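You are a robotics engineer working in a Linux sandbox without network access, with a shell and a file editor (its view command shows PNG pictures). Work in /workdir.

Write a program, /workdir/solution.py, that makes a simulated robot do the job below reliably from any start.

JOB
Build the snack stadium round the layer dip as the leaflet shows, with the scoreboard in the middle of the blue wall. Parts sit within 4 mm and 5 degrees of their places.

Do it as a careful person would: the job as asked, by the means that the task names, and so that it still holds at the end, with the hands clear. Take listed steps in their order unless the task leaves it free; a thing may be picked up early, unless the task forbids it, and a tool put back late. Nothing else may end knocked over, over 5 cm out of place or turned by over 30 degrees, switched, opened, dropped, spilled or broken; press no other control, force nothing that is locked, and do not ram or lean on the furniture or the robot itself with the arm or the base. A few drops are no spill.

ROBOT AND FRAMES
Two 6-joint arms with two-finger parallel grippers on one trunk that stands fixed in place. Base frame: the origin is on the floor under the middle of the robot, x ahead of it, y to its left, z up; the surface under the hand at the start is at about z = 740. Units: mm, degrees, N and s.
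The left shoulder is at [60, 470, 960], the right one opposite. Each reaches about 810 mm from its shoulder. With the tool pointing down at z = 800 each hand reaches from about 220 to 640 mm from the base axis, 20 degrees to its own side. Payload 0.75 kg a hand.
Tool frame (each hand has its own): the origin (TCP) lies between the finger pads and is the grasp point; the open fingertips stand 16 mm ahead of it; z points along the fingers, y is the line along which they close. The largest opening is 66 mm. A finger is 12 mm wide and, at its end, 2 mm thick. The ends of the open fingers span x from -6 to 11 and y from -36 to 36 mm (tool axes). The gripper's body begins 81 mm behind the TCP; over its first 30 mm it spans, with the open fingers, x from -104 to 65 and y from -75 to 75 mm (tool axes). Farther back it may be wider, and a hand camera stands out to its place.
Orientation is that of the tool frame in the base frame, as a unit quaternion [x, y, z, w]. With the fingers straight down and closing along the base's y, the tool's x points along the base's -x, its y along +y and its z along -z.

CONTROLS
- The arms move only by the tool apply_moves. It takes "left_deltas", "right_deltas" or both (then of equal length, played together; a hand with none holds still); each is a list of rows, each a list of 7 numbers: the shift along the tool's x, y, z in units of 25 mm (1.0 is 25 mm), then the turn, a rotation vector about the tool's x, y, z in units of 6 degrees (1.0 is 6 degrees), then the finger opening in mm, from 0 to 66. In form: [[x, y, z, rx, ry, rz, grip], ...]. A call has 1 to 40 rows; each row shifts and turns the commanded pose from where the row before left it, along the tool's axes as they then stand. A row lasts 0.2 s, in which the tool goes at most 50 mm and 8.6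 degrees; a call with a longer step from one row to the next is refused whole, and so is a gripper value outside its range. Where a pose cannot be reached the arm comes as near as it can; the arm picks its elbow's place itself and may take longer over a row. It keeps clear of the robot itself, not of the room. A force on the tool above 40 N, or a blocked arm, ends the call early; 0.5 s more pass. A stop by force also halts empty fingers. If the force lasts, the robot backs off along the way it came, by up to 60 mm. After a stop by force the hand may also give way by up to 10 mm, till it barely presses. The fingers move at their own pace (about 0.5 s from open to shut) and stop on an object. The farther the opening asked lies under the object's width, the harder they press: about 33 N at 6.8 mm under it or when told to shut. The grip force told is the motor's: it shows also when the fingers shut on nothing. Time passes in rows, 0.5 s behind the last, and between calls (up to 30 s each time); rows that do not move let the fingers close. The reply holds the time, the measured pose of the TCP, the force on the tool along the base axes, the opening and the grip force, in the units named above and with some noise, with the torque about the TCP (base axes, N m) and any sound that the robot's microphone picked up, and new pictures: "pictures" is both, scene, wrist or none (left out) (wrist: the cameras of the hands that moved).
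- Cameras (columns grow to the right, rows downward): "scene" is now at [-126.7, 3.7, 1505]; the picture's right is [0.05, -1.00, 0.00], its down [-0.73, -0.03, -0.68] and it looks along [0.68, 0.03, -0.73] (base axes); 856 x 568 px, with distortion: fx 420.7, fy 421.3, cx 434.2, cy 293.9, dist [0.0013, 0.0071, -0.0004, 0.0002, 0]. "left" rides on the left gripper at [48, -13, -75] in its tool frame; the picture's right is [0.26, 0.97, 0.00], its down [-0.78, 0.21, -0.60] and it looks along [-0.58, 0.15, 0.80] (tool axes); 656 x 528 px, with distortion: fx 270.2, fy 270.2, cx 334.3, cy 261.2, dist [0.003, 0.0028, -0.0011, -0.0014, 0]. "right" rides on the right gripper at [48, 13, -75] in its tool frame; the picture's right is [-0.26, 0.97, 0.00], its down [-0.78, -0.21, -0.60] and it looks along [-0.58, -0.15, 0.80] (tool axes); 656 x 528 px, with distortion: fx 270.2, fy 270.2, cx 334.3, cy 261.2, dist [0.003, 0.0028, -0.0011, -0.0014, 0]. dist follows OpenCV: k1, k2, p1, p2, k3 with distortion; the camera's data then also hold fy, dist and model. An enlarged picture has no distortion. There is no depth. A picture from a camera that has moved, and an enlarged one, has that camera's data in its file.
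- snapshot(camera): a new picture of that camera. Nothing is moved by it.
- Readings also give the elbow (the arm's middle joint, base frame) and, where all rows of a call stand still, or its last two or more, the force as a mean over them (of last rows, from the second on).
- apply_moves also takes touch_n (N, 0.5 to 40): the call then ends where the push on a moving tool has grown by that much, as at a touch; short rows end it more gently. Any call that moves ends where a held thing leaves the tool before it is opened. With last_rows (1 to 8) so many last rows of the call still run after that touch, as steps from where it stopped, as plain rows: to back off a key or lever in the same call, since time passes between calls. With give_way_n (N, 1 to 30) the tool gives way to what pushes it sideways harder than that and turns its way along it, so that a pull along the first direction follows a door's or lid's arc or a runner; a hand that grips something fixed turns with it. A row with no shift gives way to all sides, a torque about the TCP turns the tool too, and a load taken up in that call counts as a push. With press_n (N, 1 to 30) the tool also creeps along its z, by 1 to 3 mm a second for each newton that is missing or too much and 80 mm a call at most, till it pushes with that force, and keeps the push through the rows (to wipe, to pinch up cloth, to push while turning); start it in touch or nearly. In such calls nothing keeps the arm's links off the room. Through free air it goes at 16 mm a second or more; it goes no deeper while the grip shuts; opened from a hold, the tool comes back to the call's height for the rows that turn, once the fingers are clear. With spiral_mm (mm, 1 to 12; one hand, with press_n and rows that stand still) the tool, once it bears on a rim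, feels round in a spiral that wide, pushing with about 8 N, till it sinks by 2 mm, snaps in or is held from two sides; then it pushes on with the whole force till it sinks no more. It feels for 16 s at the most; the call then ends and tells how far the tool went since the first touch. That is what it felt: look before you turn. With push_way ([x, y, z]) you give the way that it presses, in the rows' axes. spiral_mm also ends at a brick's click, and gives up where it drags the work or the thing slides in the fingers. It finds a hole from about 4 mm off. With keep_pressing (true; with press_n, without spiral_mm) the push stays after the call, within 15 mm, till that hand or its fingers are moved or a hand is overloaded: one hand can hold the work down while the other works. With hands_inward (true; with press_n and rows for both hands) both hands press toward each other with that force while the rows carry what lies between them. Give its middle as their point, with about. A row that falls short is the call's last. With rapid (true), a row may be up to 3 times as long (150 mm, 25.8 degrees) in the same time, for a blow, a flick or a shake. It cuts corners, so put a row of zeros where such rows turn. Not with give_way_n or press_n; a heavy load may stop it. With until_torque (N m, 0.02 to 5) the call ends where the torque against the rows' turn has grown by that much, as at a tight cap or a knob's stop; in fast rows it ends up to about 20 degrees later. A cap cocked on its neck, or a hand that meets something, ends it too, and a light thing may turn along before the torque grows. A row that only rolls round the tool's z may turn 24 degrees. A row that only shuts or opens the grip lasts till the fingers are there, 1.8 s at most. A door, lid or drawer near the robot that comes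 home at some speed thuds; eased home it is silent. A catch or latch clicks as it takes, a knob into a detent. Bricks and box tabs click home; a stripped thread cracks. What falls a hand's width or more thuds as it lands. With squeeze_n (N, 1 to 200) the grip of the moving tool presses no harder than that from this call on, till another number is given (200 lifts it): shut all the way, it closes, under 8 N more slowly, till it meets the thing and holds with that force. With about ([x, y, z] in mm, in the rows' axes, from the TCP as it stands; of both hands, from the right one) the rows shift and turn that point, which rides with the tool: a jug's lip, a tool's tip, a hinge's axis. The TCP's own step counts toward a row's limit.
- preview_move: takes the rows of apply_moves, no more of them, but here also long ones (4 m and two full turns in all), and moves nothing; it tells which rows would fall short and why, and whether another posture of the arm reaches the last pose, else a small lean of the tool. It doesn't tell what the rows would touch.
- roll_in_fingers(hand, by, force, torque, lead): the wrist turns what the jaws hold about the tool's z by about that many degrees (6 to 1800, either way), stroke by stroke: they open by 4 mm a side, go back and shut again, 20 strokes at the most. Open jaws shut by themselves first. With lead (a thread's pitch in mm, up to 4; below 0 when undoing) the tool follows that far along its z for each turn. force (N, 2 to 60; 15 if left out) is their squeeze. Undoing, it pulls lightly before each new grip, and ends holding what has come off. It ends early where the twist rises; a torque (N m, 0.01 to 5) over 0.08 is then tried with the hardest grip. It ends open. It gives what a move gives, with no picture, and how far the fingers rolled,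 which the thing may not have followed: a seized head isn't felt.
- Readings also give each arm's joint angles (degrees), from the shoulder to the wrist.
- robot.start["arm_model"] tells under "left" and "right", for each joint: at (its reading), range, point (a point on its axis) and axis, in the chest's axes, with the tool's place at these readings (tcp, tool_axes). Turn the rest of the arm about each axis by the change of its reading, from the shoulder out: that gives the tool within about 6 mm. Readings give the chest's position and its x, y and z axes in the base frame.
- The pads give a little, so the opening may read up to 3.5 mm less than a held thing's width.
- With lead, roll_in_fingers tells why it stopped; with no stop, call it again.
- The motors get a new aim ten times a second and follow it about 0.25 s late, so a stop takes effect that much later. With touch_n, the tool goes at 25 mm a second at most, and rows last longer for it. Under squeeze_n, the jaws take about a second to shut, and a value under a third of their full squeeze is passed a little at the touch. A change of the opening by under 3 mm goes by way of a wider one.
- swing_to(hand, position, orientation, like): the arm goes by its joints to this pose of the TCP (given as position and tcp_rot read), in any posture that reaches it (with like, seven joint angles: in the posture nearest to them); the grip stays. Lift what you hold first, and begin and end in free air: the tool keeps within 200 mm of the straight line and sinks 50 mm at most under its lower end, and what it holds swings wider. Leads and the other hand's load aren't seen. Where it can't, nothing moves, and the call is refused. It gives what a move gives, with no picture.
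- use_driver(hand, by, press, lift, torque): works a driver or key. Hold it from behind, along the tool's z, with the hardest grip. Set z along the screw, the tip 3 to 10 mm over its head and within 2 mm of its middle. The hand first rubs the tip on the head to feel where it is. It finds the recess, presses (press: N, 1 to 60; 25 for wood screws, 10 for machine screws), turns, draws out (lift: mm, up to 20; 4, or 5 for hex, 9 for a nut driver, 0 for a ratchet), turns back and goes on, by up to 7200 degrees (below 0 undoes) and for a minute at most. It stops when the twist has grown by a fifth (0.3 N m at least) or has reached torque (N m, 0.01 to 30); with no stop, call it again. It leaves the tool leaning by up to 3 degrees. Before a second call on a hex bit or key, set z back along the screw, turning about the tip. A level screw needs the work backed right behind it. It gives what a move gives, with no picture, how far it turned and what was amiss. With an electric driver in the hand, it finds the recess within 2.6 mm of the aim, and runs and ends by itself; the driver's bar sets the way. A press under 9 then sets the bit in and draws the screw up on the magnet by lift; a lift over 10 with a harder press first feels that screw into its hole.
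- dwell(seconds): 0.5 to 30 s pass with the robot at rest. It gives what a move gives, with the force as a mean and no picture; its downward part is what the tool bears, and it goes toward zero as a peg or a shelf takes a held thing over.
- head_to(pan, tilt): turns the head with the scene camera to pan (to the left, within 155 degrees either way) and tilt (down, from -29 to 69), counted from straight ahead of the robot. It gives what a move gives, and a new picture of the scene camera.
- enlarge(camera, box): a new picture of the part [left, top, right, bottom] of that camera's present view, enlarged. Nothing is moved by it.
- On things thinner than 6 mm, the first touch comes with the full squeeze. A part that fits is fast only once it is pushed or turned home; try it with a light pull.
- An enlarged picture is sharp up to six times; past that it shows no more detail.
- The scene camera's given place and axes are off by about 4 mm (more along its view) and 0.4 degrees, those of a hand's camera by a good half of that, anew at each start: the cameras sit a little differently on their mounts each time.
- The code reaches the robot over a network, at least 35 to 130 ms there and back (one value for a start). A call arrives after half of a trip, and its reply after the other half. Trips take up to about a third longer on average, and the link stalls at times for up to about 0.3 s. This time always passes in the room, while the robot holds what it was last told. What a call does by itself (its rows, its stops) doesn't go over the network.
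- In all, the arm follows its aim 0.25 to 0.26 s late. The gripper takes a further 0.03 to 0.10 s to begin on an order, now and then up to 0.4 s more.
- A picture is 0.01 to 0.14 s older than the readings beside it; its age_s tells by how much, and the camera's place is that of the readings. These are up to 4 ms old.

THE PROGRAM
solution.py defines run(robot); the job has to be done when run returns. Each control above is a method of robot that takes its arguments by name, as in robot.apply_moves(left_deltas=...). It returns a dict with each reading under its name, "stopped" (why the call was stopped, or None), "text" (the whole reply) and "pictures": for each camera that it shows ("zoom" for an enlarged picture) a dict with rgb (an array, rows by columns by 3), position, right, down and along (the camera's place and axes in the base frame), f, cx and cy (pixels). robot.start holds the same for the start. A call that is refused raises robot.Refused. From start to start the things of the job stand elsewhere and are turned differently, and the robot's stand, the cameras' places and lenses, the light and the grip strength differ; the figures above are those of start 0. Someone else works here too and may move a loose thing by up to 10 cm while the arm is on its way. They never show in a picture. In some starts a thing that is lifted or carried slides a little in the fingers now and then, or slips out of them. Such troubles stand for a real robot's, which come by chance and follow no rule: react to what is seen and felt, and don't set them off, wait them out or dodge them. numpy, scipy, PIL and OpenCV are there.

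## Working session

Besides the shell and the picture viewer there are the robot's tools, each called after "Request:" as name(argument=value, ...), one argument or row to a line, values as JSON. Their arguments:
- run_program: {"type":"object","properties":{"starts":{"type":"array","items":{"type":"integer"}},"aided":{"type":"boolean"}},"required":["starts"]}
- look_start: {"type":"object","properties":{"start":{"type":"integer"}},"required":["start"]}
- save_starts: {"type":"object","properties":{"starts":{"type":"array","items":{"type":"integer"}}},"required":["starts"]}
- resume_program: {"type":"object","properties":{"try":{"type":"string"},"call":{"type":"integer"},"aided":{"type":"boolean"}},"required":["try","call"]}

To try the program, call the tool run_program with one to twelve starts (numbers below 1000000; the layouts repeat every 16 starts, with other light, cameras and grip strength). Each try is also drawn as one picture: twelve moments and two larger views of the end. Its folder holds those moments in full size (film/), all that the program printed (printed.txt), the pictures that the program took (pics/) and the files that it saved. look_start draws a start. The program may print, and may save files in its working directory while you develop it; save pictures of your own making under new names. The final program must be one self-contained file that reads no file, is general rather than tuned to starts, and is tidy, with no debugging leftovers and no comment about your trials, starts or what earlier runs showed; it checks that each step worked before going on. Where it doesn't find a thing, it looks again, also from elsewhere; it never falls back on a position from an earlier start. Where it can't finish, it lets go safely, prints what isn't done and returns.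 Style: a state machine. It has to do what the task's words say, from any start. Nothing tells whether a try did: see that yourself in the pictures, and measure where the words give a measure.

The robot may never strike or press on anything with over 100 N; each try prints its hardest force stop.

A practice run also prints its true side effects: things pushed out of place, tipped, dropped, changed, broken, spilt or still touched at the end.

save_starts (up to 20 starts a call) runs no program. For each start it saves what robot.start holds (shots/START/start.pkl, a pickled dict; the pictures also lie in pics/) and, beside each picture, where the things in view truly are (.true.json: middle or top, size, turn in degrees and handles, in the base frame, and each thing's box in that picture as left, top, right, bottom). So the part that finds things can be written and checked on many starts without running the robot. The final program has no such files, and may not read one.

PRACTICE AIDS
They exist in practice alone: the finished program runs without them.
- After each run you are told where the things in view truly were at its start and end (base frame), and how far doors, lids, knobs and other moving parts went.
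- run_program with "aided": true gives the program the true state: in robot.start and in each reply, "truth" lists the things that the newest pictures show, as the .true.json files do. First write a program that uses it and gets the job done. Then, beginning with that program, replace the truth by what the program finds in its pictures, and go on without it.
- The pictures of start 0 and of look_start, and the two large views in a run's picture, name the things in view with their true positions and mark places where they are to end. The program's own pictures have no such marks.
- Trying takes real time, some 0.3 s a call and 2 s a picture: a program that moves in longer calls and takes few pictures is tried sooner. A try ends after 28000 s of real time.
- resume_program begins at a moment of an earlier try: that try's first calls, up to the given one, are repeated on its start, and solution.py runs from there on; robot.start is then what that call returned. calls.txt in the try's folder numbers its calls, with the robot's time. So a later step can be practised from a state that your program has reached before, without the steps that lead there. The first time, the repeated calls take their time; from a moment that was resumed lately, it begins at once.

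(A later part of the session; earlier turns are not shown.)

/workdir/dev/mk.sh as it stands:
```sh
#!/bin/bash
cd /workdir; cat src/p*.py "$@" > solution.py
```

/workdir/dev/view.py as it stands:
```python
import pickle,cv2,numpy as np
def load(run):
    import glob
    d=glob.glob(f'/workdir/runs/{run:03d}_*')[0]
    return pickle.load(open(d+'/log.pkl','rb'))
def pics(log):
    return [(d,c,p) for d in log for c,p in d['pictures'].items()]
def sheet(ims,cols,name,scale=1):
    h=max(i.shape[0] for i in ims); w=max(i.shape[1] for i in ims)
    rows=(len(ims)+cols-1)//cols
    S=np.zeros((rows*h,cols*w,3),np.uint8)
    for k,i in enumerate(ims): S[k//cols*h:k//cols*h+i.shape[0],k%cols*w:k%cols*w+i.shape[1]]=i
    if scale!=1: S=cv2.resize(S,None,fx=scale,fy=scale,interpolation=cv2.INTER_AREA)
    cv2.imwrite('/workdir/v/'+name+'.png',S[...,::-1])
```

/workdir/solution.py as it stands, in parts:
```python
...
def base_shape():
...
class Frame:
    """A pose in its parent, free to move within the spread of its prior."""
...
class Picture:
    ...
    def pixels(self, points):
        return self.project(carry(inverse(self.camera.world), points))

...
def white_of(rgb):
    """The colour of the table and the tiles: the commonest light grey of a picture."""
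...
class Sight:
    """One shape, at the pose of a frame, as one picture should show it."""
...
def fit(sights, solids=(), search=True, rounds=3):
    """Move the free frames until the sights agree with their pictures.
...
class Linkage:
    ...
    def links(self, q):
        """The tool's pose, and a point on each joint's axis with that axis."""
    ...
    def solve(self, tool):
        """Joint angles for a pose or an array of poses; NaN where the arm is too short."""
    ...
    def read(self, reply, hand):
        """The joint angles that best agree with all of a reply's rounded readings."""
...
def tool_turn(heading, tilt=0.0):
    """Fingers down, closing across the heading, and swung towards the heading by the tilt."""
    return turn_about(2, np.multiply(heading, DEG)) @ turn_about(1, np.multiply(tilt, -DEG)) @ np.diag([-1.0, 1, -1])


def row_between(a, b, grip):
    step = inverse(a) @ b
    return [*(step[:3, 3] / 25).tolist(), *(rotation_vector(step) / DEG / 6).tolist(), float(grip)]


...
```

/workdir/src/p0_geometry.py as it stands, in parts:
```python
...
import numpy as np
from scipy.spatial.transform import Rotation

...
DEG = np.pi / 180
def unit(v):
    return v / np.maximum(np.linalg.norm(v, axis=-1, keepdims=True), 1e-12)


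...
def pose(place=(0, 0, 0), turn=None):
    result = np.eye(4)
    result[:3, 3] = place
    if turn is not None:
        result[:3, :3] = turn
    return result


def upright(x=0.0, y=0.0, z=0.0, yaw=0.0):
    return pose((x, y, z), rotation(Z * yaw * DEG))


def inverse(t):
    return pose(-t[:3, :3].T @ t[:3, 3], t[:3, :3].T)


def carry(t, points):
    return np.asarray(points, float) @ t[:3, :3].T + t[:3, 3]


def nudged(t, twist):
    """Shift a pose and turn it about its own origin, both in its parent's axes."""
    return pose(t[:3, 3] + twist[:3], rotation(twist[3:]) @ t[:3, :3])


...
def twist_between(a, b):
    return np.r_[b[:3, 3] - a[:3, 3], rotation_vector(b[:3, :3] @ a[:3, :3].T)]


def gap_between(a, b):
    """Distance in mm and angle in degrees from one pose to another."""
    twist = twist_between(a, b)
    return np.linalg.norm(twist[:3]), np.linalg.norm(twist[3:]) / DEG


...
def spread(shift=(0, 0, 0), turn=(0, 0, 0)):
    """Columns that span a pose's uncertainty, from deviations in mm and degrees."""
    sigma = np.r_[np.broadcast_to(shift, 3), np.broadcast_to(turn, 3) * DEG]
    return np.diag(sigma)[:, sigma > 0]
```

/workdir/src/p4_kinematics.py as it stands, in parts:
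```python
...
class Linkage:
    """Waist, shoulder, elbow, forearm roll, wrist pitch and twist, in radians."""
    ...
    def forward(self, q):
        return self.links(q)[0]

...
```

Request:
run_program(
  starts=[1,2],
)

```text
start 1: the program ran to its end; ended at 397 s after 477 calls; force stops 0; side effects: none; picture: runs/005_start1/film.png
truly, at the start (base frame, mm): stadium base middle [480.0, 45.0, 750.0], turned -90.0 degrees; layer dip dish middle [337.0, -281.0, 770.0], turned -84.0 degrees; red snack tray middle [446.0, -263.0, 761.0], turned -89.0 degrees; blue snack tray middle [530.0, -279.0, 761.0], turned -88.0 degrees; white snack tray middle [613.0, -233.0, 761.0], turned -93.0 degrees; black snack tray middle [610.0, -356.0, 761.0], turned -95.0 degrees; red stadium wall middle [458.0, 535.0, 778.0], turned -10.0 degrees; blue stadium wall middle [452.0, 500.0, 778.0], turned -10.0 degrees; white stadium wall middle [445.0, 464.0, 778.0], turned -10.0 degrees; white stadium wall middle [439.0, 429.0, 778.0], turned -10.0 degrees; corner post middle [640.0, 429.0, 782.0], turned -179.0 degrees; corner post middle [444.0, 347.0, 782.0], turned -82.0 degrees; corner post middle [661.0, 142.0, 782.0], turned 45.0 degrees; corner post middle [733.0, 180.0, 782.0], turned 33.0 degrees; goal post middle [378.0, 279.0, 808.0], turned -90.0 degrees; orange pennant middle [544.0, 257.0, 792.0], turned -90.0 degrees
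truly, at the end (base frame, mm): stadium base middle [480.0, 45.0, 750.0], turned -90.0 degrees; layer dip dish middle [337.0, -281.0, 770.0], turned -84.0 degrees; red snack tray middle [446.0, -263.0, 761.0], turned -89.0 degrees; blue snack tray middle [530.0, -279.0, 761.0], turned -88.0 degrees; white snack tray middle [613.0, -233.0, 761.0], turned -93.0 degrees; black snack tray middle [610.0, -356.0, 761.0], turned -95.0 degrees; red stadium wall middle [458.0, 535.0, 778.0], turned -10.0 degrees; blue stadium wall middle [452.0, 500.0, 778.0], turned -10.0 degrees; white stadium wall middle [445.0, 464.0, 778.0], turned -10.0 degrees; white stadium wall middle [439.0, 429.0, 778.0], turned -10.0 degrees; corner post middle [640.0, 429.0, 782.0], turned -179.0 degrees; corner post middle [444.0, 347.0, 782.0], turned -82.0 degrees; corner post middle [661.0, 142.0, 782.0], turned 45.0 degrees; corner post middle [733.0, 180.0, 782.0], turned 33.0 degrees; goal post middle [378.0, 279.0, 808.0], turned -90.0 degrees; orange pennant middle [544.0, 257.0, 792.0], turned -90.0 degrees

start 2: the program ran to its end; ended at 421 s after 477 calls; force stops 0; side effects: none; picture: runs/005_start2/film.png
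truly, at the start (base frame, mm): stadium base middle [484.0, -67.0, 750.0], turned -88.0 degrees; layer dip dish middle [344.0, -410.0, 770.0], turned 90.0 degrees; red snack tray middle [463.0, -395.0, 761.0], turned -95.0 degrees; blue snack tray middle [552.0, -374.0, 761.0], turned -92.0 degrees; white snack tray middle [619.0, -333.0, 761.0], turned -92.0 degrees; black snack tray middle [628.0, -453.0, 761.0], turned -87.0 degrees; red stadium wall middle [495.0, 443.0, 778.0], turned -12.0 degrees; blue stadium wall middle [488.0, 408.0, 778.0], turned -12.0 degrees; white stadium wall middle [481.0, 373.0, 778.0], turned -12.0 degrees; white stadium wall middle [473.0, 338.0, 778.0], turned -12.0 degrees; corner post middle [297.0, 171.0, 782.0], turned -7.0 degrees; corner post middle [658.0, 158.0, 782.0], turned 89.0 degrees; corner post middle [609.0, 262.0, 782.0], turned -139.0 degrees; corner post middle [325.0, 284.0, 782.0], turned 52.0 degrees; goal post middle [365.0, 198.0, 808.0], turned -91.0 degrees; orange pennant middle [530.0, 172.0, 792.0], turned -91.0 degrees
truly, at the end (base frame, mm): stadium base middle [484.0, -67.0, 750.0], turned -88.0 degrees; layer dip dish middle [344.0, -410.0, 770.0], turned 90.0 degrees; red snack tray middle [463.0, -395.0, 761.0], turned -95.0 degrees; blue snack tray middle [552.0, -374.0, 761.0], turned -92.0 degrees; white snack tray middle [619.0, -333.0, 761.0], turned -92.0 degrees; black snack tray middle [628.0, -453.0, 761.0], turned -87.0 degrees; red stadium wall middle [495.0, 443.0, 778.0], turned -12.0 degrees; blue stadium wall middle [488.0, 408.0, 778.0], turned -12.0 degrees; white stadium wall middle [481.0, 373.0, 778.0], turned -12.0 degrees; white stadium wall middle [473.0, 338.0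, 778.0], turned -12.0 degrees; corner post middle [297.0, 171.0, 782.0], turned -7.0 degrees; corner post middle [658.0, 158.0, 782.0], turned 89.0 degrees; corner post middle [609.0, 262.0, 782.0], turned -139.0 degrees; corner post middle [325.0, 284.0, 782.0], turned 52.0 degrees; goal post middle [365.0, 198.0, 808.0], turned -91.0 degrees; orange pennant middle [530.0, 172.0, 792.0], turned -91.0 degrees
```

```bash
ls /workdir/runs
```

```text
002_start0
003_start0
004_start0
005_start1
005_start2
```

```bash
cd /workdir; ls -l --time-style=full-iso runs/005_start*/ | cut -c30-; cd dev; cat > a4.py <<'EOF'
from lib import *
import cv2
S=np.full((1300,1700,3),255,np.uint8)
st,log=pickle.load(open('/workdir/runs/005_start1/log.pkl','rb'))
for j in range(6):
    y0=110+j*210
    cv2.line(S,(0,y0),(1700,y0),(200,200,200)); cv2.line(S,(0,y0-50),(1700,y0-50),(230,230,230)); cv2.line(S,(0,y0+50),(1700,y0+50),(230,230,230))
    L=log[:318]
    c=np.array([l[4]['right'][0][j] for l in L])/DEG; m=np.array([l[4]['right'][1][j] for l in L])/DEG
    for i in range(1,len(L)):
        d=m[i]-m[i-1]
        col=(0,0,0) if abs(d)<0.07 else ((0,0,255) if d>0 else (255,0,0))
        cv2.line(S,(int(i*5.3-5.3),int(y0-(c[i-1]-m[i-1])*100*(0.5 if j==1 else 1))),(int(i*5.3),int(y0-(c[i]-m[i])*100*(0.5 if j==1 else 1))),(190,190,190))
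        cv2.circle(S,(int(i*5.3),int(y0-(c[i]-m[i])*100*(0.5 if j==1 else 1))),2,col,-1)
cv2.imwrite('/workdir/v/a.png',S)
for s in (1,2):
  st,log=pickle.load(open(f'/workdir/runs/005_start{s}/log.pkl','rb'))
  for h in ('left','right'):
    for p in range(3):
        L=log[p*159:p*159+131]
        c=np.array([l[4][h][0] for l in L])/DEG; m=np.array([l[4][h][1] for l in L])/DEG
        e=(c-m)[1:]; d=np.diff(m,axis=0)
        print(s,h[0],p,m[0].round(),' | '.join(f"{np.median(e[d[:,j]>0.15,j]):+.2f}({e[d[:,j]>0.15,j].std():.2f}) {np.median(e[d[:,j]<-0.15,j]):+.2f}({e[d[:,j]<-0.15,j].std():.2f})" for j in range(6)))
k=Linkage(st,'right')
for l in log[131:159]:
    c,m=l[4]['right'][:2]; print(l[0],l[2],twist_between(k.forward(c),k.forward(m))[:3],(c-m)/DEG)
EOF
python3 a4.py
```

```text
208 1970-01-01 00:00:00.000000000 +0000 calls.txt
096 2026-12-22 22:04:11.023520576 +0000 film
483 1970-01-01 00:00:00.000000000 +0000 film.png
462 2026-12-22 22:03:44.095521785 +0000 log.pkl
096 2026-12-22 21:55:55.921424957 +0000 pics
  0 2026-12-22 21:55:55.890635026 +0000 printed.txt
548 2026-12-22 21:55:55.343452772 +0000 solution.py



216 1970-01-01 00:00:00.000000000 +0000 calls.txt
096 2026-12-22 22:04:35.375519482 +0000 film
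744 1970-01-01 00:00:00.000000000 +0000 film.png
459 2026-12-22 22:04:09.439520647 +0000 log.pkl
096 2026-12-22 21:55:53.967582571 +0000 pics
  0 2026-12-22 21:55:53.937255087 +0000 printed.txt
548 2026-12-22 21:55:53.399059709 +0000 solution.py
1 l 0 [-40.  15.  91.   0.  75. -20.] +0.26(0.14) -0.06(0.11) | +0.64(0.21) -0.82(0.18) | +0.15(0.27) -0.53(0.31) | -0.27(0.13) -0.53(0.12) | +0.11(0.21) -0.21(0.23) | +0.19(0.18) -0.04(0.19)
1 l 1 [-35.  33.  64.   7.  59. -17.] +0.31(0.13) +0.02(0.13) | +0.48(0.20) -1.28(0.27) | +0.02(0.36) -0.45(0.38) | -0.19(0.16) -0.40(0.16) | -0.12(0.27) -0.38(0.27) | +0.20(0.24) -0.02(0.19)
1 l 2 [-17. -13. 132.  -0.  61.   4.] +0.10(0.21) -0.12(0.20) | +0.90(0.22) -0.04(0.18) | +0.31(0.25) -0.34(0.24) | +0.16(0.16) -0.05(0.11) | +0.01(0.22) -0.36(0.16) | -0.13(0.29) -0.37(0.25)
1 r 0 [39. 21. 93.  0. 66. 18.] +0.21(0.16) -0.02(0.16) | +0.80(0.15) -0.71(0.17) | +0.15(0.22) -0.63(0.20) | -0.34(0.16) -0.63(0.12) | +0.13(0.20) -0.11(0.20) | +0.47(0.22) +0.12(0.20)
1 r 1 [35. 45. 58. -7. 54. 18.] +0.19(0.11) +0.02(0.12) | +0.53(0.19) -1.40(0.21) | +0.43(0.40) +0.06(0.49) | -0.55(0.20) -0.88(0.17) | -0.25(0.32) -0.47(0.25) | +0.39(0.25) +0.21(0.19)
1 r 2 [ 18.  -5. 128.   1.  57.  -2.] +0.42(0.15) +0.20(0.19) | +0.76(0.14) -0.24(0.15) | +0.14(0.19) -0.65(0.13) | -0.76(0.16) -1.05(0.12) | +0.06(0.20) -0.15(0.19) | +0.92(0.22) +0.71(0.28)
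2 l 0 [-40.  13.  91.  -0.  75. -20.] +0.07(0.10) -0.12(0.10) | +0.48(0.15) -0.97(0.15) | +0.23(0.20) -0.52(0.17) | +0.40(0.13) +0.01(0.13) | +0.16(0.20) -0.15(0.20) | -0.01(0.16) -0.29(0.19)
2 l 1 [-35.  33.  64.   6.  59. -17.] +0.11(0.09) -0.09(0.09) | +0.40(0.24) -1.50(0.13) | +0.10(0.21) -0.49(0.35) | +0.60(0.15) +0.30(0.19) | -0.02(0.22) -0.34(0.24) | -0.02(0.22) -0.21(0.19)
2 l 2 [-16. -13. 133.  -1.  61.   4.] -0.16(0.15) -0.27(0.11) | +0.58(0.13) -0.31(0.17) | +0.22(0.15) -0.66(0.11) | +0.75(0.16) +0.48(0.16) | +0.14(0.15) -0.27(0.19) | -0.55(0.28) -0.67(0.18)
2 r 0 [38. 20. 93.  1. 66. 18.] +0.19(0.10) -0.01(0.10) | +0.35(0.11) -1.10(0.10) | +0.43(0.20) -0.29(0.25) | -0.34(0.12) -0.63(0.13) | +0.09(0.20) -0.27(0.18) | +0.54(0.17) +0.23(0.14)
2 r 1 [35. 45. 58. -7. 54. 18.] +0.11(0.10) -0.10(0.10) | -0.10(0.19) -1.99(0.16) | +1.00(0.33) +0.35(0.37) | -0.52(0.16) -0.82(0.14) | -0.44(0.25) -0.76(0.26) | +0.49(0.23) +0.13(0.22)
2 r 2 [ 18.  -4. 128.   1.  56.  -3.] +0.35(0.15) +0.11(0.13) | +0.30(0.18) -0.65(0.12) | +0.44(0.14) -0.36(0.13) | -0.72(0.13) -0.97(0.18) | +0.11(0.16) -0.34(0.16) | +0.85(0.21) +0.66(0.19)
up 4 [-1.7  -1.81 -9.58] [ 0.28 -0.87 -0.61 -0.52  0.37  0.21]
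down 1 [-1.83 -1.22 -5.17] [ 0.2  -0.64 -0.08 -0.51 -0.4   0.33]
down 1 [-0.09 -0.32 -2.08] [ 0.24 -0.45  0.27 -0.49 -0.4   0.34]
down 1 [1.24 0.7  1.1 ] [ 0.24 -0.22  0.57 -0.49 -0.42  0.34]
down 1 [0.6  0.38 1.18] [ 0.24 -0.03  0.29 -0.52 -0.23  0.35]
down 1 [0.84 0.85 3.42] [ 0.2   0.15  0.47 -0.5  -0.42  0.33]
down 1 [0.83 1.3  5.22] [ 0.16  0.39  0.47 -0.53 -0.4   0.32]
down 1 [0.84 1.48 4.9 ] [ 0.14  0.34  0.48 -0.53 -0.38  0.32]
down 1 [1.11 1.4  5.05] [ 0.17  0.31  0.55 -0.52 -0.45  0.33]
down 1 [1.   1.46 5.59] [ 0.15  0.34  0.63 -0.51 -0.6   0.32]
down 1 [1.32 1.51 4.96] [ 0.17  0.31  0.54 -0.52 -0.38  0.33]
down 1 [1.58 1.6  5.91] [ 0.18  0.38  0.63 -0.52 -0.49  0.34]
down 1 [1.59 1.87 5.65] [ 0.16  0.3   0.7  -0.53 -0.54  0.33]
down 1 [1.16 1.35 5.5 ] [ 0.17  0.4   0.52 -0.52 -0.47  0.44]
up 4 [ -1.73  -0.84 -10.3 ] [ 0.17 -1.21 -0.23 -0.52  0.02  0.43]
down 3 [-1.26 -0.36 -6.79] [ 0.15 -1.    0.15 -0.5  -0.39  0.46]
down 3 [-0.65  0.11 -3.84] [ 0.16 -0.78  0.41 -0.52 -0.61  0.42]
down 3 [ 0.81  1.42 -1.09] [ 0.15 -0.56  0.64 -0.53 -0.43  0.47]
down 3 [1.41 1.53 1.12] [ 0.16 -0.35  0.76 -0.47 -0.51  0.46]
down 3 [0.83 1.51 2.2 ] [ 0.13 -0.13  0.66 -0.52 -0.53  0.46]
down 3 [0.84 1.32 3.29] [ 0.14  0.09  0.54 -0.48 -0.44  0.46]
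down 3 [1.32 1.71 5.11] [ 0.14  0.19  0.75 -0.49 -0.61  0.46]
down 3 [1.12 1.52 4.7 ] [ 0.14  0.22  0.62 -0.49 -0.51  0.46]
down 3 [1.11 1.49 4.84] [ 0.16  0.32  0.5  -0.52 -0.37  0.43]
down 3 [1.38 1.49 5.99] [ 0.18  0.38  0.65 -0.52 -0.56  0.44]
down 3 [1.53 1.99 5.64] [ 0.14  0.28  0.73 -0.53 -0.56  0.43]
down 3 [1.46 1.91 5.61] [ 0.14  0.33  0.65 -0.53 -0.5   0.43]
down 3 [1.35 1.71 5.03] [ 0.15  0.23  0.68 -0.51 -0.59  0.43]
```

View /workdir/v/a.png

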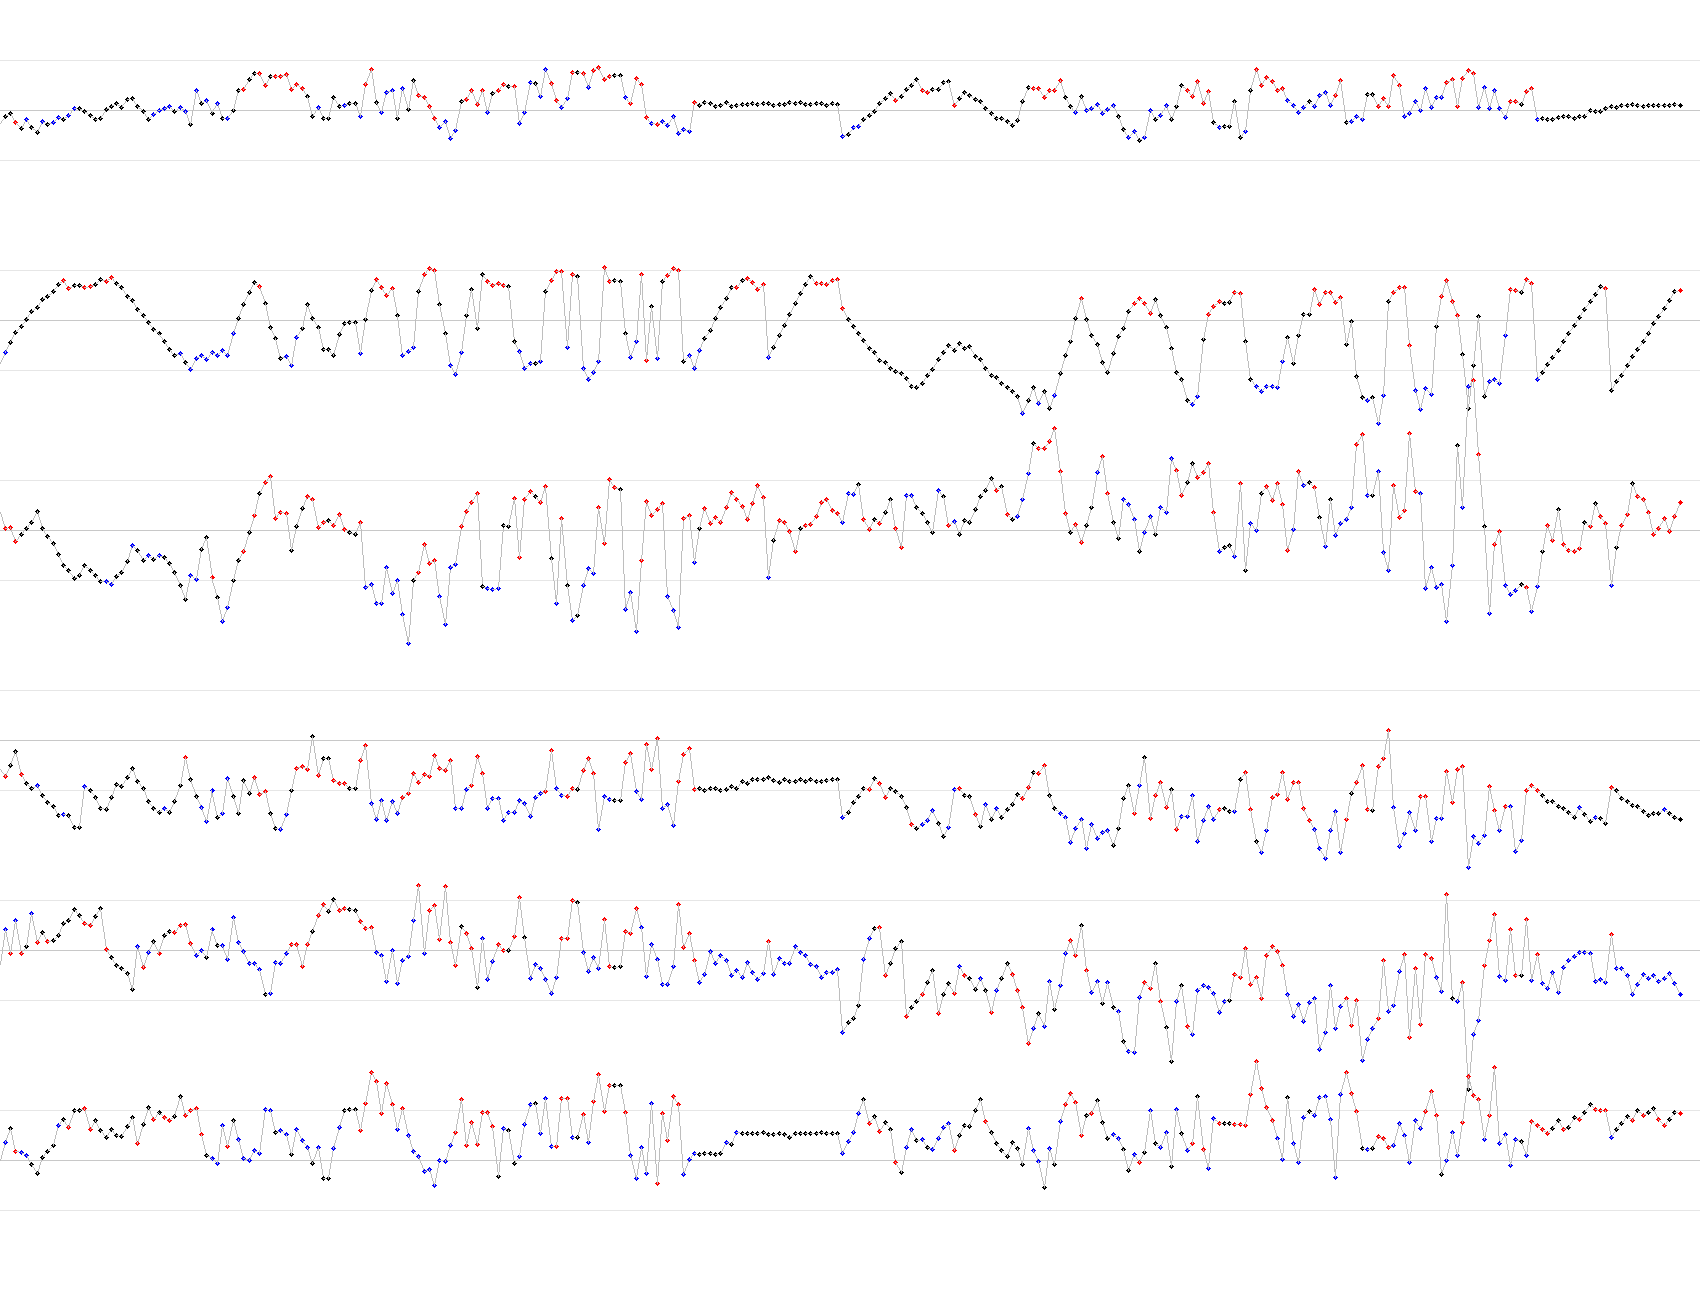

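```bash
cd /workdir/dev
cd ../src; cat > p5_arm.py <<'EOF'
# ---------------------------------------------------------------------------
# An arm: its calibration, its friction and its moves
# ---------------------------------------------------------------------------

# Expected sizes of the joints' offsets, their sag for each N m, and the camera's slip on its mount.
ERROR_SIZES = np.r_[np.array([1, 1, 1.5, 2, 2, 2]) * DEG, np.array([0, 0.1, 0.2, 0.4, 0.4, 0]) * DEG,
                    np.full(3, 1.5), np.full(3, 0.2 * DEG)]


class Arm:
    def __init__(self, robot, hand):
        self.robot, self.hand = robot, hand
        self.side = 1 if hand == "left" else -1
        self.linkage = Linkage(robot.start, hand)
        first = Picture(robot.start["pictures"][hand])
        self.white = first.white
        self.mount = inverse(self.linkage.home) @ first.told
        self.errors = np.zeros(len(ERROR_SIZES))
        self.grip = 66.0
        self.load = 0.0
        self.note(robot.start)
        self.aim = self.q.copy()
        self.learned = np.zeros((2, 6))

    def note(self, reply):
        self.reply = reply
        self.q = self.linkage.read(reply, self.hand)
        self.width = reply[self.hand + "_gripper_width"]

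    def torques(self, q):
        """The pull of gravity on each joint, in N m."""
        tool, points, axes = self.linkage.links(q)
        masses = ((0.4 * points[1] + 0.6 * points[2], 0.8, 2), (0.5 * (points[2] + points[3]), 0.85, 3),
                  (points[3] + 80 * tool[:3, 2], 0.85, 6), (tool[:3, 3], self.load, 6))
        result = np.zeros(6)
        for place, mass, count in masses:
            lever = place - points[:count]
            result[:count] += (lever[:, 0] * axes[:count, 1] - lever[:, 1] * axes[:count, 0]) * mass * 9.81e-3
        return result

    def bend(self, q, errors):
        return errors[:6] + errors[6:12] * self.torques(q)

    def pose_at(self, q, errors=None):
        """Where the tool truly is when the motors read q."""
        return self.linkage.forward(q + self.bend(q, self.errors if errors is None else errors))

    def angles_for(self, tool):
        q = self.linkage.solve(tool)
        return q - self.bend(q - self.errors[:6], self.errors)

    @property
    def tool(self):
        return self.pose_at(self.q)

    def eye(self, errors=None):
        """The camera's pose in the tool's frame."""
        return nudged(self.mount, (self.errors if errors is None else errors)[12:])

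    def motors_of(self, picture):
        return self.linkage.solve(picture.told @ inverse(self.mount))

    def band(self, q):
        """How far the aim must lie below and above each joint for it to move."""
        pull = self.torques(q)
        half = np.array([0.14, 0.12 + 0.10 * abs(pull[1]), 0.40, 0.2, 0.2, 0.16])
        middle = -pull * np.array([0, 0.04, 0.04, 0.1, 0.1, 0])
        return np.array([middle - half, middle + half]) * DEG + self.learned

    def sync(self, q):
        """Swing to these angles, which also makes the robot's aim known."""
        tool = self.linkage.forward(q)
        like = np.insert(q * self.linkage.sign / DEG, 2, 0.0)
        self.note(self.robot.swing_to(hand=self.hand, position=tool[:3, 3].tolist(), like=like.tolist(),
                                      orientation=Rotation.from_matrix(tool[:3, :3]).as_quat().tolist()))
        self.aim = q.copy()

    def rows(self, aims):
        rows, last = [], self.linkage.forward(self.aim)
        for aim in aims:
            tool = self.linkage.forward(aim)
            rows.append(row_between(last, tool, self.grip))
            last = tool
        return rows

    def send(self, aims, **options):
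        self.note(self.robot.apply_moves(**{self.hand + "_deltas": self.rows(aims)}, **options))
        self.aim = aims[-1].copy()

    def swing(self, q, **options):
        fine = [self.linkage.forward(self.aim + (q - self.aim) * t) for t in np.linspace(0, 1, 9)]
        gaps = np.array([gap_between(a, b) for a, b in zip(fine, fine[1:])])
        count = int(np.ceil(max((gaps * 8 / (46, 8.0)).max(), 1)))
        self.send([self.aim + (q - self.aim) * t for t in np.arange(1, count + 1) / count] + [q], **options)


def calibrate(views, base):
    """Fit the arms' errors and the base's pose to views: (arm, angles, camera in the base's frame, covariance)."""
    arms = list(dict.fromkeys(view[0] for view in views))
    size, freedom = len(ERROR_SIZES), spread(8, (0.05, 0.05, 1))
    slack = np.diag(np.r_[np.full(3, 0.2), np.full(3, 0.05 * DEG)] ** 2)
    weights = [np.linalg.inv(np.linalg.cholesky(view[3] + slack)) for view in views]

    def errors_in(values, arm):
        return values[6 + arms.index(arm) * size:][:size] * ERROR_SIZES

    def misses(values):
        place = nudged(base, freedom @ values[:6])
        parts = []
        for (arm, q, camera, _), weight in zip(views, weights):
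            errors = errors_in(values, arm)
            parts.append(weight @ twist_between(arm.pose_at(q, errors) @ arm.eye(errors), place @ camera))
        return np.concatenate(parts + [values])

    values = least_squares(misses, np.zeros(6 + size * len(arms)), max_nfev=12).x
    for arm in arms:
        arm.errors = errors_in(values, arm)
    return nudged(base, freedom @ values[:6]), np.linalg.norm(misses(values)[:6 * len(views)].reshape(-1, 6), axis=1)


EOF
sed -i 's/^from scipy.spatial.transform import Rotation/from scipy.optimize import least_squares\nfrom scipy.spatial.transform import Rotation/' p0_geometry.py
cd ../dev; cat > e4.py <<'EOF'
import pickle
np.set_printoptions(precision=2,suppress=True,linewidth=200)
def run(robot):
    A={h:Arm(robot,h) for h in('left','right')}
    log=[];lag=[]
    def keep(tag,r,a=None):
        log.append(dict(tag=tag,pictures={k:dict(v) for k,v in r['pictures'].items()},hand=a and a.hand,q=a and a.q.copy(),width=a and a.width,tool=a and a.tool))
    def park(a): return a.linkage.solve(pose((330,640*a.side,1100),tool_turn(0)))
    for a in A.values(): a.sync(park(a))
    BASE=base_shape()
    r=robot.snapshot(camera='scene');keep('scene',r);white=white_of(r['pictures']['scene']['rgb'])
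    t=[t for t in robot.start['truth'] if t['name']=='stadium base'][0]
    base=upright(*t['centre'][:2],740,t['yaw'])
    px=Picture(r['pictures']['scene']).pixels(carry(base,BASE.corners))
    r=robot.enlarge(camera='scene',box=[*map(int,px.min(0)-10),*map(int,px.max(0)+10)]);keep('base',r)
    sp=Picture(r['pictures']['zoom'],white);sp.camera=Frame(sp.told,spread(5,.5));fit([Sight(sp,BASE,Frame(base),most=900)],rounds=4)
    scene_in_base=inverse(base)@sp.camera.local
    views=[]
    for a in A.values():
        aim=carry(base,(-a.side*60,0,21));az=np.degrees(np.arctan2(*(aim-a.linkage.shoulder)[1::-1]))
        for hd,tilt,dist,u in ((0,0,200,120),(60,15,190,90),(-60,20,190,90),(0,35,220,0),(-115*a.side,-10,170,120),(90*a.side,0,170,140),(0,10,270,40)):
            R=tool_turn(az+hd,tilt);look=R@unit(np.array([-.2,0,1]))
            p=carry(base,(-a.side*u,-20,21))-look*dist
            for i in range(40):
                q=a.linkage.solve(pose(p,R))
                if np.isfinite(q).all() and q[2]>35*DEG: break
                p[:2]+=unit(a.linkage.shoulder[:2]-p[:2])*8
            a.swing(q,pictures='wrist');keep('cal',a.reply,a);lag.append((a.hand,a.aim.copy(),a.q.copy(),'go'))
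            pic=Picture(a.reply['pictures'][a.hand],a.white);pic.camera=Frame(pic.told,spread(7,2.5))
            pic.hidden=cv2.dilate((pic.rgb.max(2)<55).astype(np.uint8),np.ones((7,7)))
            s=Sight(pic,BASE,Frame(base),most=400);fit([s],rounds=4)
            print(a.hand,p,q/DEG,s.count,s.agreement,twist_between(pic.told,pic.camera.local)*[1,1,1,57.3,57.3,57.3])
            if s.agreement>.8: views.append((a,a.motors_of(pic),inverse(base)@pic.camera.local,pic.camera.covariance))
        a.swing(park(a))
    b2,res=calibrate(views,base);print(twist_between(base,b2)*[1,1,1,57.3,57.3,57.3],res)
    for a in A.values(): print(a.errors/np.r_[np.full(12,DEG),1,1,1,DEG,DEG,DEG])
    scene=b2@scene_in_base
    a=A['right']
    P=np.array([430,-150,1130.])
    def zoom(a,tag,size=150):
        c=carry(a.tool,(0,0,-70));pp=Picture(log[0]['pictures']['scene']);pp.camera=Frame(scene);u,v=pp.pixels(c)
        r=robot.enlarge(camera='scene',box=[int(u-size),int(max(0,v-size*.66)),int(u+size),int(max(0,v-size*.66)+size*1.32)]);keep(tag,r,a)
    for hd,tilt in ((0,30),(45,30),(90,0),(135,0),(180,-25),(100,50),(60,0),(20,0),(-45,0),(-90,0),(10,75)):
        q=a.angles_for(pose(P,tool_turn(hd,tilt)));a.swing(q);zoom(a,'sil')
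    a.grip=20
    for hd,tilt in ((0,30),(90,0)):
        q=a.angles_for(pose(P,tool_turn(hd,tilt)));a.swing(q);a.swing(q);zoom(a,'sil20',90)
    a.grip=66;a.swing(park(a))
    for pl,pr,tilt in (((380,260,960),(400,-200,900),0),((560,200,960),(590,-130,880),25),((300,400,920),(330,-380,900),0)):
        for a,p,hd in ((A['left'],pl,-20),(A['right'],pr,20)):
            q=a.angles_for(pose(p,tool_turn(hd,tilt)));a.swing(q)
            for s in (1,-1):
                for i in range(5):
                    q=q+s*np.array([.2,.5,.35,.25,.25,.2])*DEG*(2 if i==0 else 1);a.send([q]);lag.append((a.hand,a.aim.copy(),a.q.copy(),s))
    pickle.dump((robot.start,log),open('log.pkl','wb'))
    pickle.dump(dict(lag=lag,scene=scene,base=b2,errors={h:a.errors for h,a in A.items()}),open('extra.pkl','wb'))
EOF
./mk.sh dev/e4.py
```

```text
(no output)
```

Request:
run_program(
  starts=[4,15,7],
  aided=true,
)

```text
start 4: the program crashed; ended at 75 s after 24 calls; force stops 0; side effects: none; picture: runs/006_start4/film.png
truly, at the start (base frame, mm): stadium base middle [480.0, -160.0, 750.0], turned -89.0 degrees; layer dip dish middle [352.0, -537.0, 770.0], turned -104.0 degrees; red snack tray middle [458.0, -475.0, 761.0], turned -90.0 degrees; blue snack tray middle [531.0, -540.0, 761.0], turned 99.0 degrees; white snack tray middle [611.0, -417.0, 761.0], turned -92.0 degrees; black snack tray middle [617.0, -574.0, 761.0], turned -89.0 degrees; red stadium wall middle [475.0, 309.0, 778.0], turned 5.0 degrees; blue stadium wall middle [479.0, 273.0, 778.0], turned 5.0 degrees; white stadium wall middle [482.0, 237.0, 778.0], turned 5.0 degrees; white stadium wall middle [485.0, 201.0, 778.0], turned 5.0 degrees; corner post middle [336.0, 180.0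, 782.0], turned -64.0 degrees; corner post middle [289.0, 11.0, 782.0], turned -33.0 degrees; corner post middle [540.0, 428.0, 782.0], turned 122.0 degrees; corner post middle [715.0, 139.0, 782.0], turned -52.0 degrees; goal post middle [320.0, 88.0, 808.0], turned -91.0 degrees; orange pennant middle [485.0, 63.0, 792.0], turned -91.0 degrees
truly, at the end (base frame, mm): stadium base middle [480.0, -160.0, 750.0], turned -89.0 degrees; layer dip dish middle [352.0, -537.0, 770.0], turned -104.0 degrees; red snack tray middle [458.0, -475.0, 761.0], turned -90.0 degrees; blue snack tray middle [531.0, -540.0, 761.0], turned 99.0 degrees; white snack tray middle [611.0, -417.0, 761.0], turned -92.0 degrees; black snack tray middle [617.0, -574.0, 761.0], turned -89.0 degrees; red stadium wall middle [475.0, 309.0, 778.0], turned 5.0 degrees; blue stadium wall middle [479.0, 273.0, 778.0], turned 5.0 degrees; white stadium wall middle [482.0, 237.0, 778.0], turned 5.0 degrees; white stadium wall middle [485.0, 201.0, 778.0], turned 5.0 degrees; corner post middle [336.0, 180.0, 782.0], turned -64.0 degrees; corner post middle [289.0, 11.0, 782.0], turned -33.0 degrees; corner post middle [540.0, 428.0, 782.0], turned 122.0 degrees; corner post middle [715.0, 139.0, 782.0], turned -52.0 degrees; goal post middle [320.0, 88.0, 808.0], turned -91.0 degrees; orange pennant middle [485.0, 63.0, 792.0], turned -91.0 degrees
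63  2.81  5.39 -3.79 -0.21  0.39]
right [ 445.43 -271.66  927.7 ] [27.22 18.17 91.12  0.   70.72 86.53] 354 0.9896888608444676 [ 3.82  3.51 -0.81 -3.72  0.55  0.64]
right [ 376.33 -250.43 1012.54] [ 35.16  -0.91 100.83  -0.82  70.11   4.68] 400 0.9929890501712489 [ 3.34  0.83  1.82 -4.01  0.03  0.21]
[-5.1  -4.44 -1.42  0.16  0.1  -0.65] [1.32 1.37 1.34 1.25 1.03 1.13 1.27 1.59 2.28 2.75 2.43 2.36 1.95 2.33]
[ 0.37 -0.01 -0.36 -2.72  0.21 -1.96 -0.    0.02 -0.01 -0.   -0.08  0.    1.12  0.02 -0.79 -0.    0.07 -0.02]
[ 0.6   0.68 -0.09 -3.06  2.09  1.56  0.   -0.03 -0.09 -0.05  0.35 -0.    1.23  0.59 -1.56  0.16  0.19  0.01]
  r = _umath_linalg.det(a, signature=signature)
Traceback (most recent call last):
  File "solution.py", line 768, in run
    q=a.angles_for(pose(P,tool_turn(hd,tilt)));a.swing(q);zoom(a,'sil')
                                               ~~~~~~~^^^
  File "solution.py", line 696, in swing
    gaps = np.array([gap_between(a, b) for a, b in zip(fine, fine[1:])])
                     ~~~~~~~~~~~^^^^^^
  File "solution.py", line 64, in gap_between
    twist = twist_between(a, b)
  File "solution.py", line 59, in twist_between
    return np.r_[b[:3, 3] - a[:3, 3], rotation_vector(b[:3, :3] @ a[:3, :3].T)]
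                                      ~~~~~~~~~~~~~~~^^^^^^^^^^^^^^^^^^^^^^^^^
  File "solution.py", line 26, in rotation_vector
    return Rotation.from_matrix(matrix[:3, :3]).as_rotvec()
           ~~~~~~~~~~~~~~~~~~~~^^^^^^^^^^^^^^^^
  File "scipy/spatial/transform/_rotation.pyx", line 1159, in scipy.spatial.transform._rotation.Rotation.from_matrix
numpy.linalg.LinAlgError: SVD did not converge

start 15: the program crashed; ended at 74 s after 24 calls; force stops 0; side effects: none; picture: runs/006_start15/film.png
truly, at the start (base frame, mm): stadium base middle [530.0, -5.0, 750.0], turned -90.0 degrees; layer dip dish middle [408.0, -326.0, 770.0], turned 81.0 degrees; red snack tray middle [521.0, -333.0, 761.0], turned -91.0 degrees; blue snack tray middle [587.0, -325.0, 761.0], turned -90.0 degrees; white snack tray middle [669.0, -258.0, 761.0], turned -78.0 degrees; black snack tray middle [668.0, -385.0, 761.0], turned -104.0 degrees; red stadium wall middle [558.0, 472.0, 778.0], turned -4.0 degrees; blue stadium wall middle [556.0, 436.0, 778.0], turned -4.0 degrees; white stadium wall middle [554.0, 400.0, 778.0], turned -4.0 degrees; white stadium wall middle [551.0, 365.0, 778.0], turned -4.0 degrees; corner post middle [441.0, 536.0, 782.0], turned -134.0 degrees; corner post middle [351.0, 164.0, 782.0], turned 100.0 degrees; corner post middle [358.0, 272.0, 782.0], turned 61.0 degrees; corner post middle [717.0, 132.0, 782.0], turned 84.0 degrees; goal post middle [437.0, 240.0, 808.0], turned -92.0 degrees; orange pennant middle [602.0, 211.0, 792.0], turned -92.0 degrees
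truly, at the end (base frame, mm): stadium base middle [530.0, -5.0, 750.0], turned -90.0 degrees; layer dip dish middle [408.0, -326.0, 770.0], turned 81.0 degrees; red snack tray middle [521.0, -333.0, 761.0], turned -91.0 degrees; blue snack tray middle [587.0, -325.0, 761.0], turned -90.0 degrees; white snack tray middle [669.0, -258.0, 761.0], turned -78.0 degrees; black snack tray middle [668.0, -385.0, 761.0], turned -104.0 degrees; red stadium wall middle [558.0, 472.0, 778.0], turned -4.0 degrees; blue stadium wall middle [556.0, 436.0, 778.0], turned -4.0 degrees; white stadium wall middle [554.0, 400.0, 778.0], turned -4.0 degrees; white stadium wall middle [551.0, 365.0, 778.0], turned -4.0 degrees; corner post middle [441.0, 536.0, 782.0], turned -134.0 degrees; corner post middle [351.0, 164.0, 782.0], turned 100.0 degrees; corner post middle [358.0, 272.0, 782.0], turned 61.0 degrees; corner post middle [717.0, 132.0, 782.0], turned 84.0 degrees; goal post middle [437.0, 240.0, 808.0], turned -92.0 degrees; orange pennant middle [602.0, 211.0, 792.0], turned -92.0 degrees
34 [-1.97  4.8   3.72 -0.53 -1.93  0.8 ]
right [ 488.24 -119.74  927.7 ] [39.28 44.66 46.13  0.   89.21 88.53] 346 0.996527227859855 [-5.03  5.37 -0.15 -0.56 -1.77  0.63]
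right [ 435.67 -109.05 1012.54] [44.08 26.32 62.4  -0.58 81.3   3.36] 400 0.9884844736575735 [-3.95  2.85  0.08 -0.49 -1.9   0.6 ]
[ 1.4   1.31  2.48  0.1  -0.18  0.59] [1.58 2.25 2.65 2.51 2.2  1.53 2.09 1.9  1.43 1.26 1.85 0.92 1.29 0.57]
[ 1.71 -0.51 -0.02 -3.9   1.75 -1.79 -0.    0.02 -0.1   0.13 -0.53  0.   -0.51  2.05  1.02  0.07  0.06 -0.05]
[ 0.88 -0.41  0.16 -1.69 -1.11 -0.27 -0.    0.01 -0.    0.19 -0.11  0.    1.6  -0.25 -0.63  0.01  0.05  0.01]
  r = _umath_linalg.det(a, signature=signature)
Traceback (most recent call last):
  File "solution.py", line 768, in run
    q=a.angles_for(pose(P,tool_turn(hd,tilt)));a.swing(q);zoom(a,'sil')
                                               ~~~~~~~^^^
  File "solution.py", line 696, in swing
    gaps = np.array([gap_between(a, b) for a, b in zip(fine, fine[1:])])
                     ~~~~~~~~~~~^^^^^^
  File "solution.py", line 64, in gap_between
    twist = twist_between(a, b)
  File "solution.py", line 59, in twist_between
    return np.r_[b[:3, 3] - a[:3, 3], rotation_vector(b[:3, :3] @ a[:3, :3].T)]
                                      ~~~~~~~~~~~~~~~^^^^^^^^^^^^^^^^^^^^^^^^^
  File "solution.py", line 26, in rotation_vector
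    return Rotation.from_matrix(matrix[:3, :3]).as_rotvec()
           ~~~~~~~~~~~~~~~~~~~~^^^^^^^^^^^^^^^^
  File "scipy/spatial/transform/_rotation.pyx", line 1159, in scipy.spatial.transform._rotation.Rotation.from_matrix
numpy.linalg.LinAlgError: SVD did not converge

start 7: the program crashed; ended at 73 s after 24 calls; force stops 0; side effects: none; picture: runs/006_start7/film.png
truly, at the start (base frame, mm): stadium base middle [430.0, -5.0, 750.0], turned -90.0 degrees; layer dip dish middle [320.0, -306.0, 770.0], turned -89.0 degrees; red snack tray middle [423.0, -359.0, 761.0], turned -90.0 degrees; blue snack tray middle [495.0, -314.0, 761.0], turned -88.0 degrees; white snack tray middle [569.0, -284.0, 761.0], turned -96.0 degrees; black snack tray middle [570.0, -415.0, 761.0], turned -90.0 degrees; red stadium wall middle [436.0, 446.0, 778.0], turned 1.0 degrees; blue stadium wall middle [436.0, 410.0, 778.0], turned 1.0 degrees; white stadium wall middle [437.0, 374.0, 778.0], turned 1.0 degrees; white stadium wall middle [438.0, 338.0, 778.0], turned 1.0 degrees; corner post middle [286.0, 269.0, 782.0], turned -94.0 degrees; corner post middle [415.0, 535.0, 782.0], turned 174.0 degrees; corner post middle [728.0, 247.0, 782.0], turned -171.0 degrees; corner post middle [563.0, 291.0, 782.0], turned -97.0 degrees; goal post middle [386.0, 210.0, 808.0], turned -82.0 degrees; orange pennant middle [554.0, 211.0, 792.0], turned -82.0 degrees
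truly, at the end (base frame, mm): stadium base middle [430.0, -5.0, 750.0], turned -90.0 degrees; layer dip dish middle [320.0, -306.0, 770.0], turned -89.0 degrees; red snack tray middle [423.0, -359.0, 761.0], turned -90.0 degrees; blue snack tray middle [495.0, -314.0, 761.0], turned -88.0 degrees; white snack tray middle [569.0, -284.0, 761.0], turned -96.0 degrees; black snack tray middle [570.0, -415.0, 761.0], turned -90.0 degrees; red stadium wall middle [436.0, 446.0, 778.0], turned 1.0 degrees; blue stadium wall middle [436.0, 410.0, 778.0], turned 1.0 degrees; white stadium wall middle [437.0, 374.0, 778.0], turned 1.0 degrees; white stadium wall middle [438.0, 338.0, 778.0], turned 1.0 degrees; corner post middle [286.0, 269.0, 782.0], turned -94.0 degrees; corner post middle [415.0, 535.0, 782.0], turned 174.0 degrees; corner post middle [728.0, 247.0, 782.0], turned -171.0 degrees; corner post middle [563.0, 291.0, 782.0], turned -97.0 degrees; goal post middle [386.0, 210.0, 808.0], turned -82.0 degrees; orange pennant middle [554.0, 211.0, 792.0], turned -82.0 degrees
98 [ 4.59 -7.29 -2.43  0.28  2.95 -1.3 ]
right [ 385.38 -122.52  927.7 ] [46.89 26.18 78.4   0.   75.42 89.3 ] 353 0.994530692084914 [ 4.34 -6.42  2.46  0.15  2.82 -1.02]
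right [ 343.83 -117.45 1012.54] [51.47 11.83 84.32 -0.7  73.87  4.01] 400 0.9898387150371102 [ 4.26 -6.45  2.1   0.17  2.77 -0.72]
[-1.23 -2.71  0.28 -0.03  0.01 -0.66] [1.23 1.08 1.03 0.65 0.9  0.25 1.09 1.04 0.81 1.25 1.11 0.72 0.59 0.46]
[-0.1  -0.42  0.35 -0.92 -1.28 -4.5  -0.    0.01  0.04  0.03 -0.01  0.   -2.4   1.48 -0.8   0.15 -0.06 -0.06]
[-1.44 -0.28  0.25  2.34  1.8  -0.37 -0.    0.   -0.   -0.14 -0.11 -0.    0.31 -0.94  0.    0.04 -0.19  0.01]
  r = _umath_linalg.det(a, signature=signature)
Traceback (most recent call last):
  File "solution.py", line 768, in run
    q=a.angles_for(pose(P,tool_turn(hd,tilt)));a.swing(q);zoom(a,'sil')
                                               ~~~~~~~^^^
  File "solution.py", line 696, in swing
    gaps = np.array([gap_between(a, b) for a, b in zip(fine, fine[1:])])
                     ~~~~~~~~~~~^^^^^^
  File "solution.py", line 64, in gap_between
    twist = twist_between(a, b)
  File "solution.py", line 59, in twist_between
    return np.r_[b[:3, 3] - a[:3, 3], rotation_vector(b[:3, :3] @ a[:3, :3].T)]
                                      ~~~~~~~~~~~~~~~^^^^^^^^^^^^^^^^^^^^^^^^^
  File "solution.py", line 26, in rotation_vector
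    return Rotation.from_matrix(matrix[:3, :3]).as_rotvec()
           ~~~~~~~~~~~~~~~~~~~~^^^^^^^^^^^^^^^^
  File "scipy/spatial/transform/_rotation.pyx", line 1159, in scipy.spatial.transform._rotation.Rotation.from_matrix
numpy.linalg.LinAlgError: SVD did not converge
```

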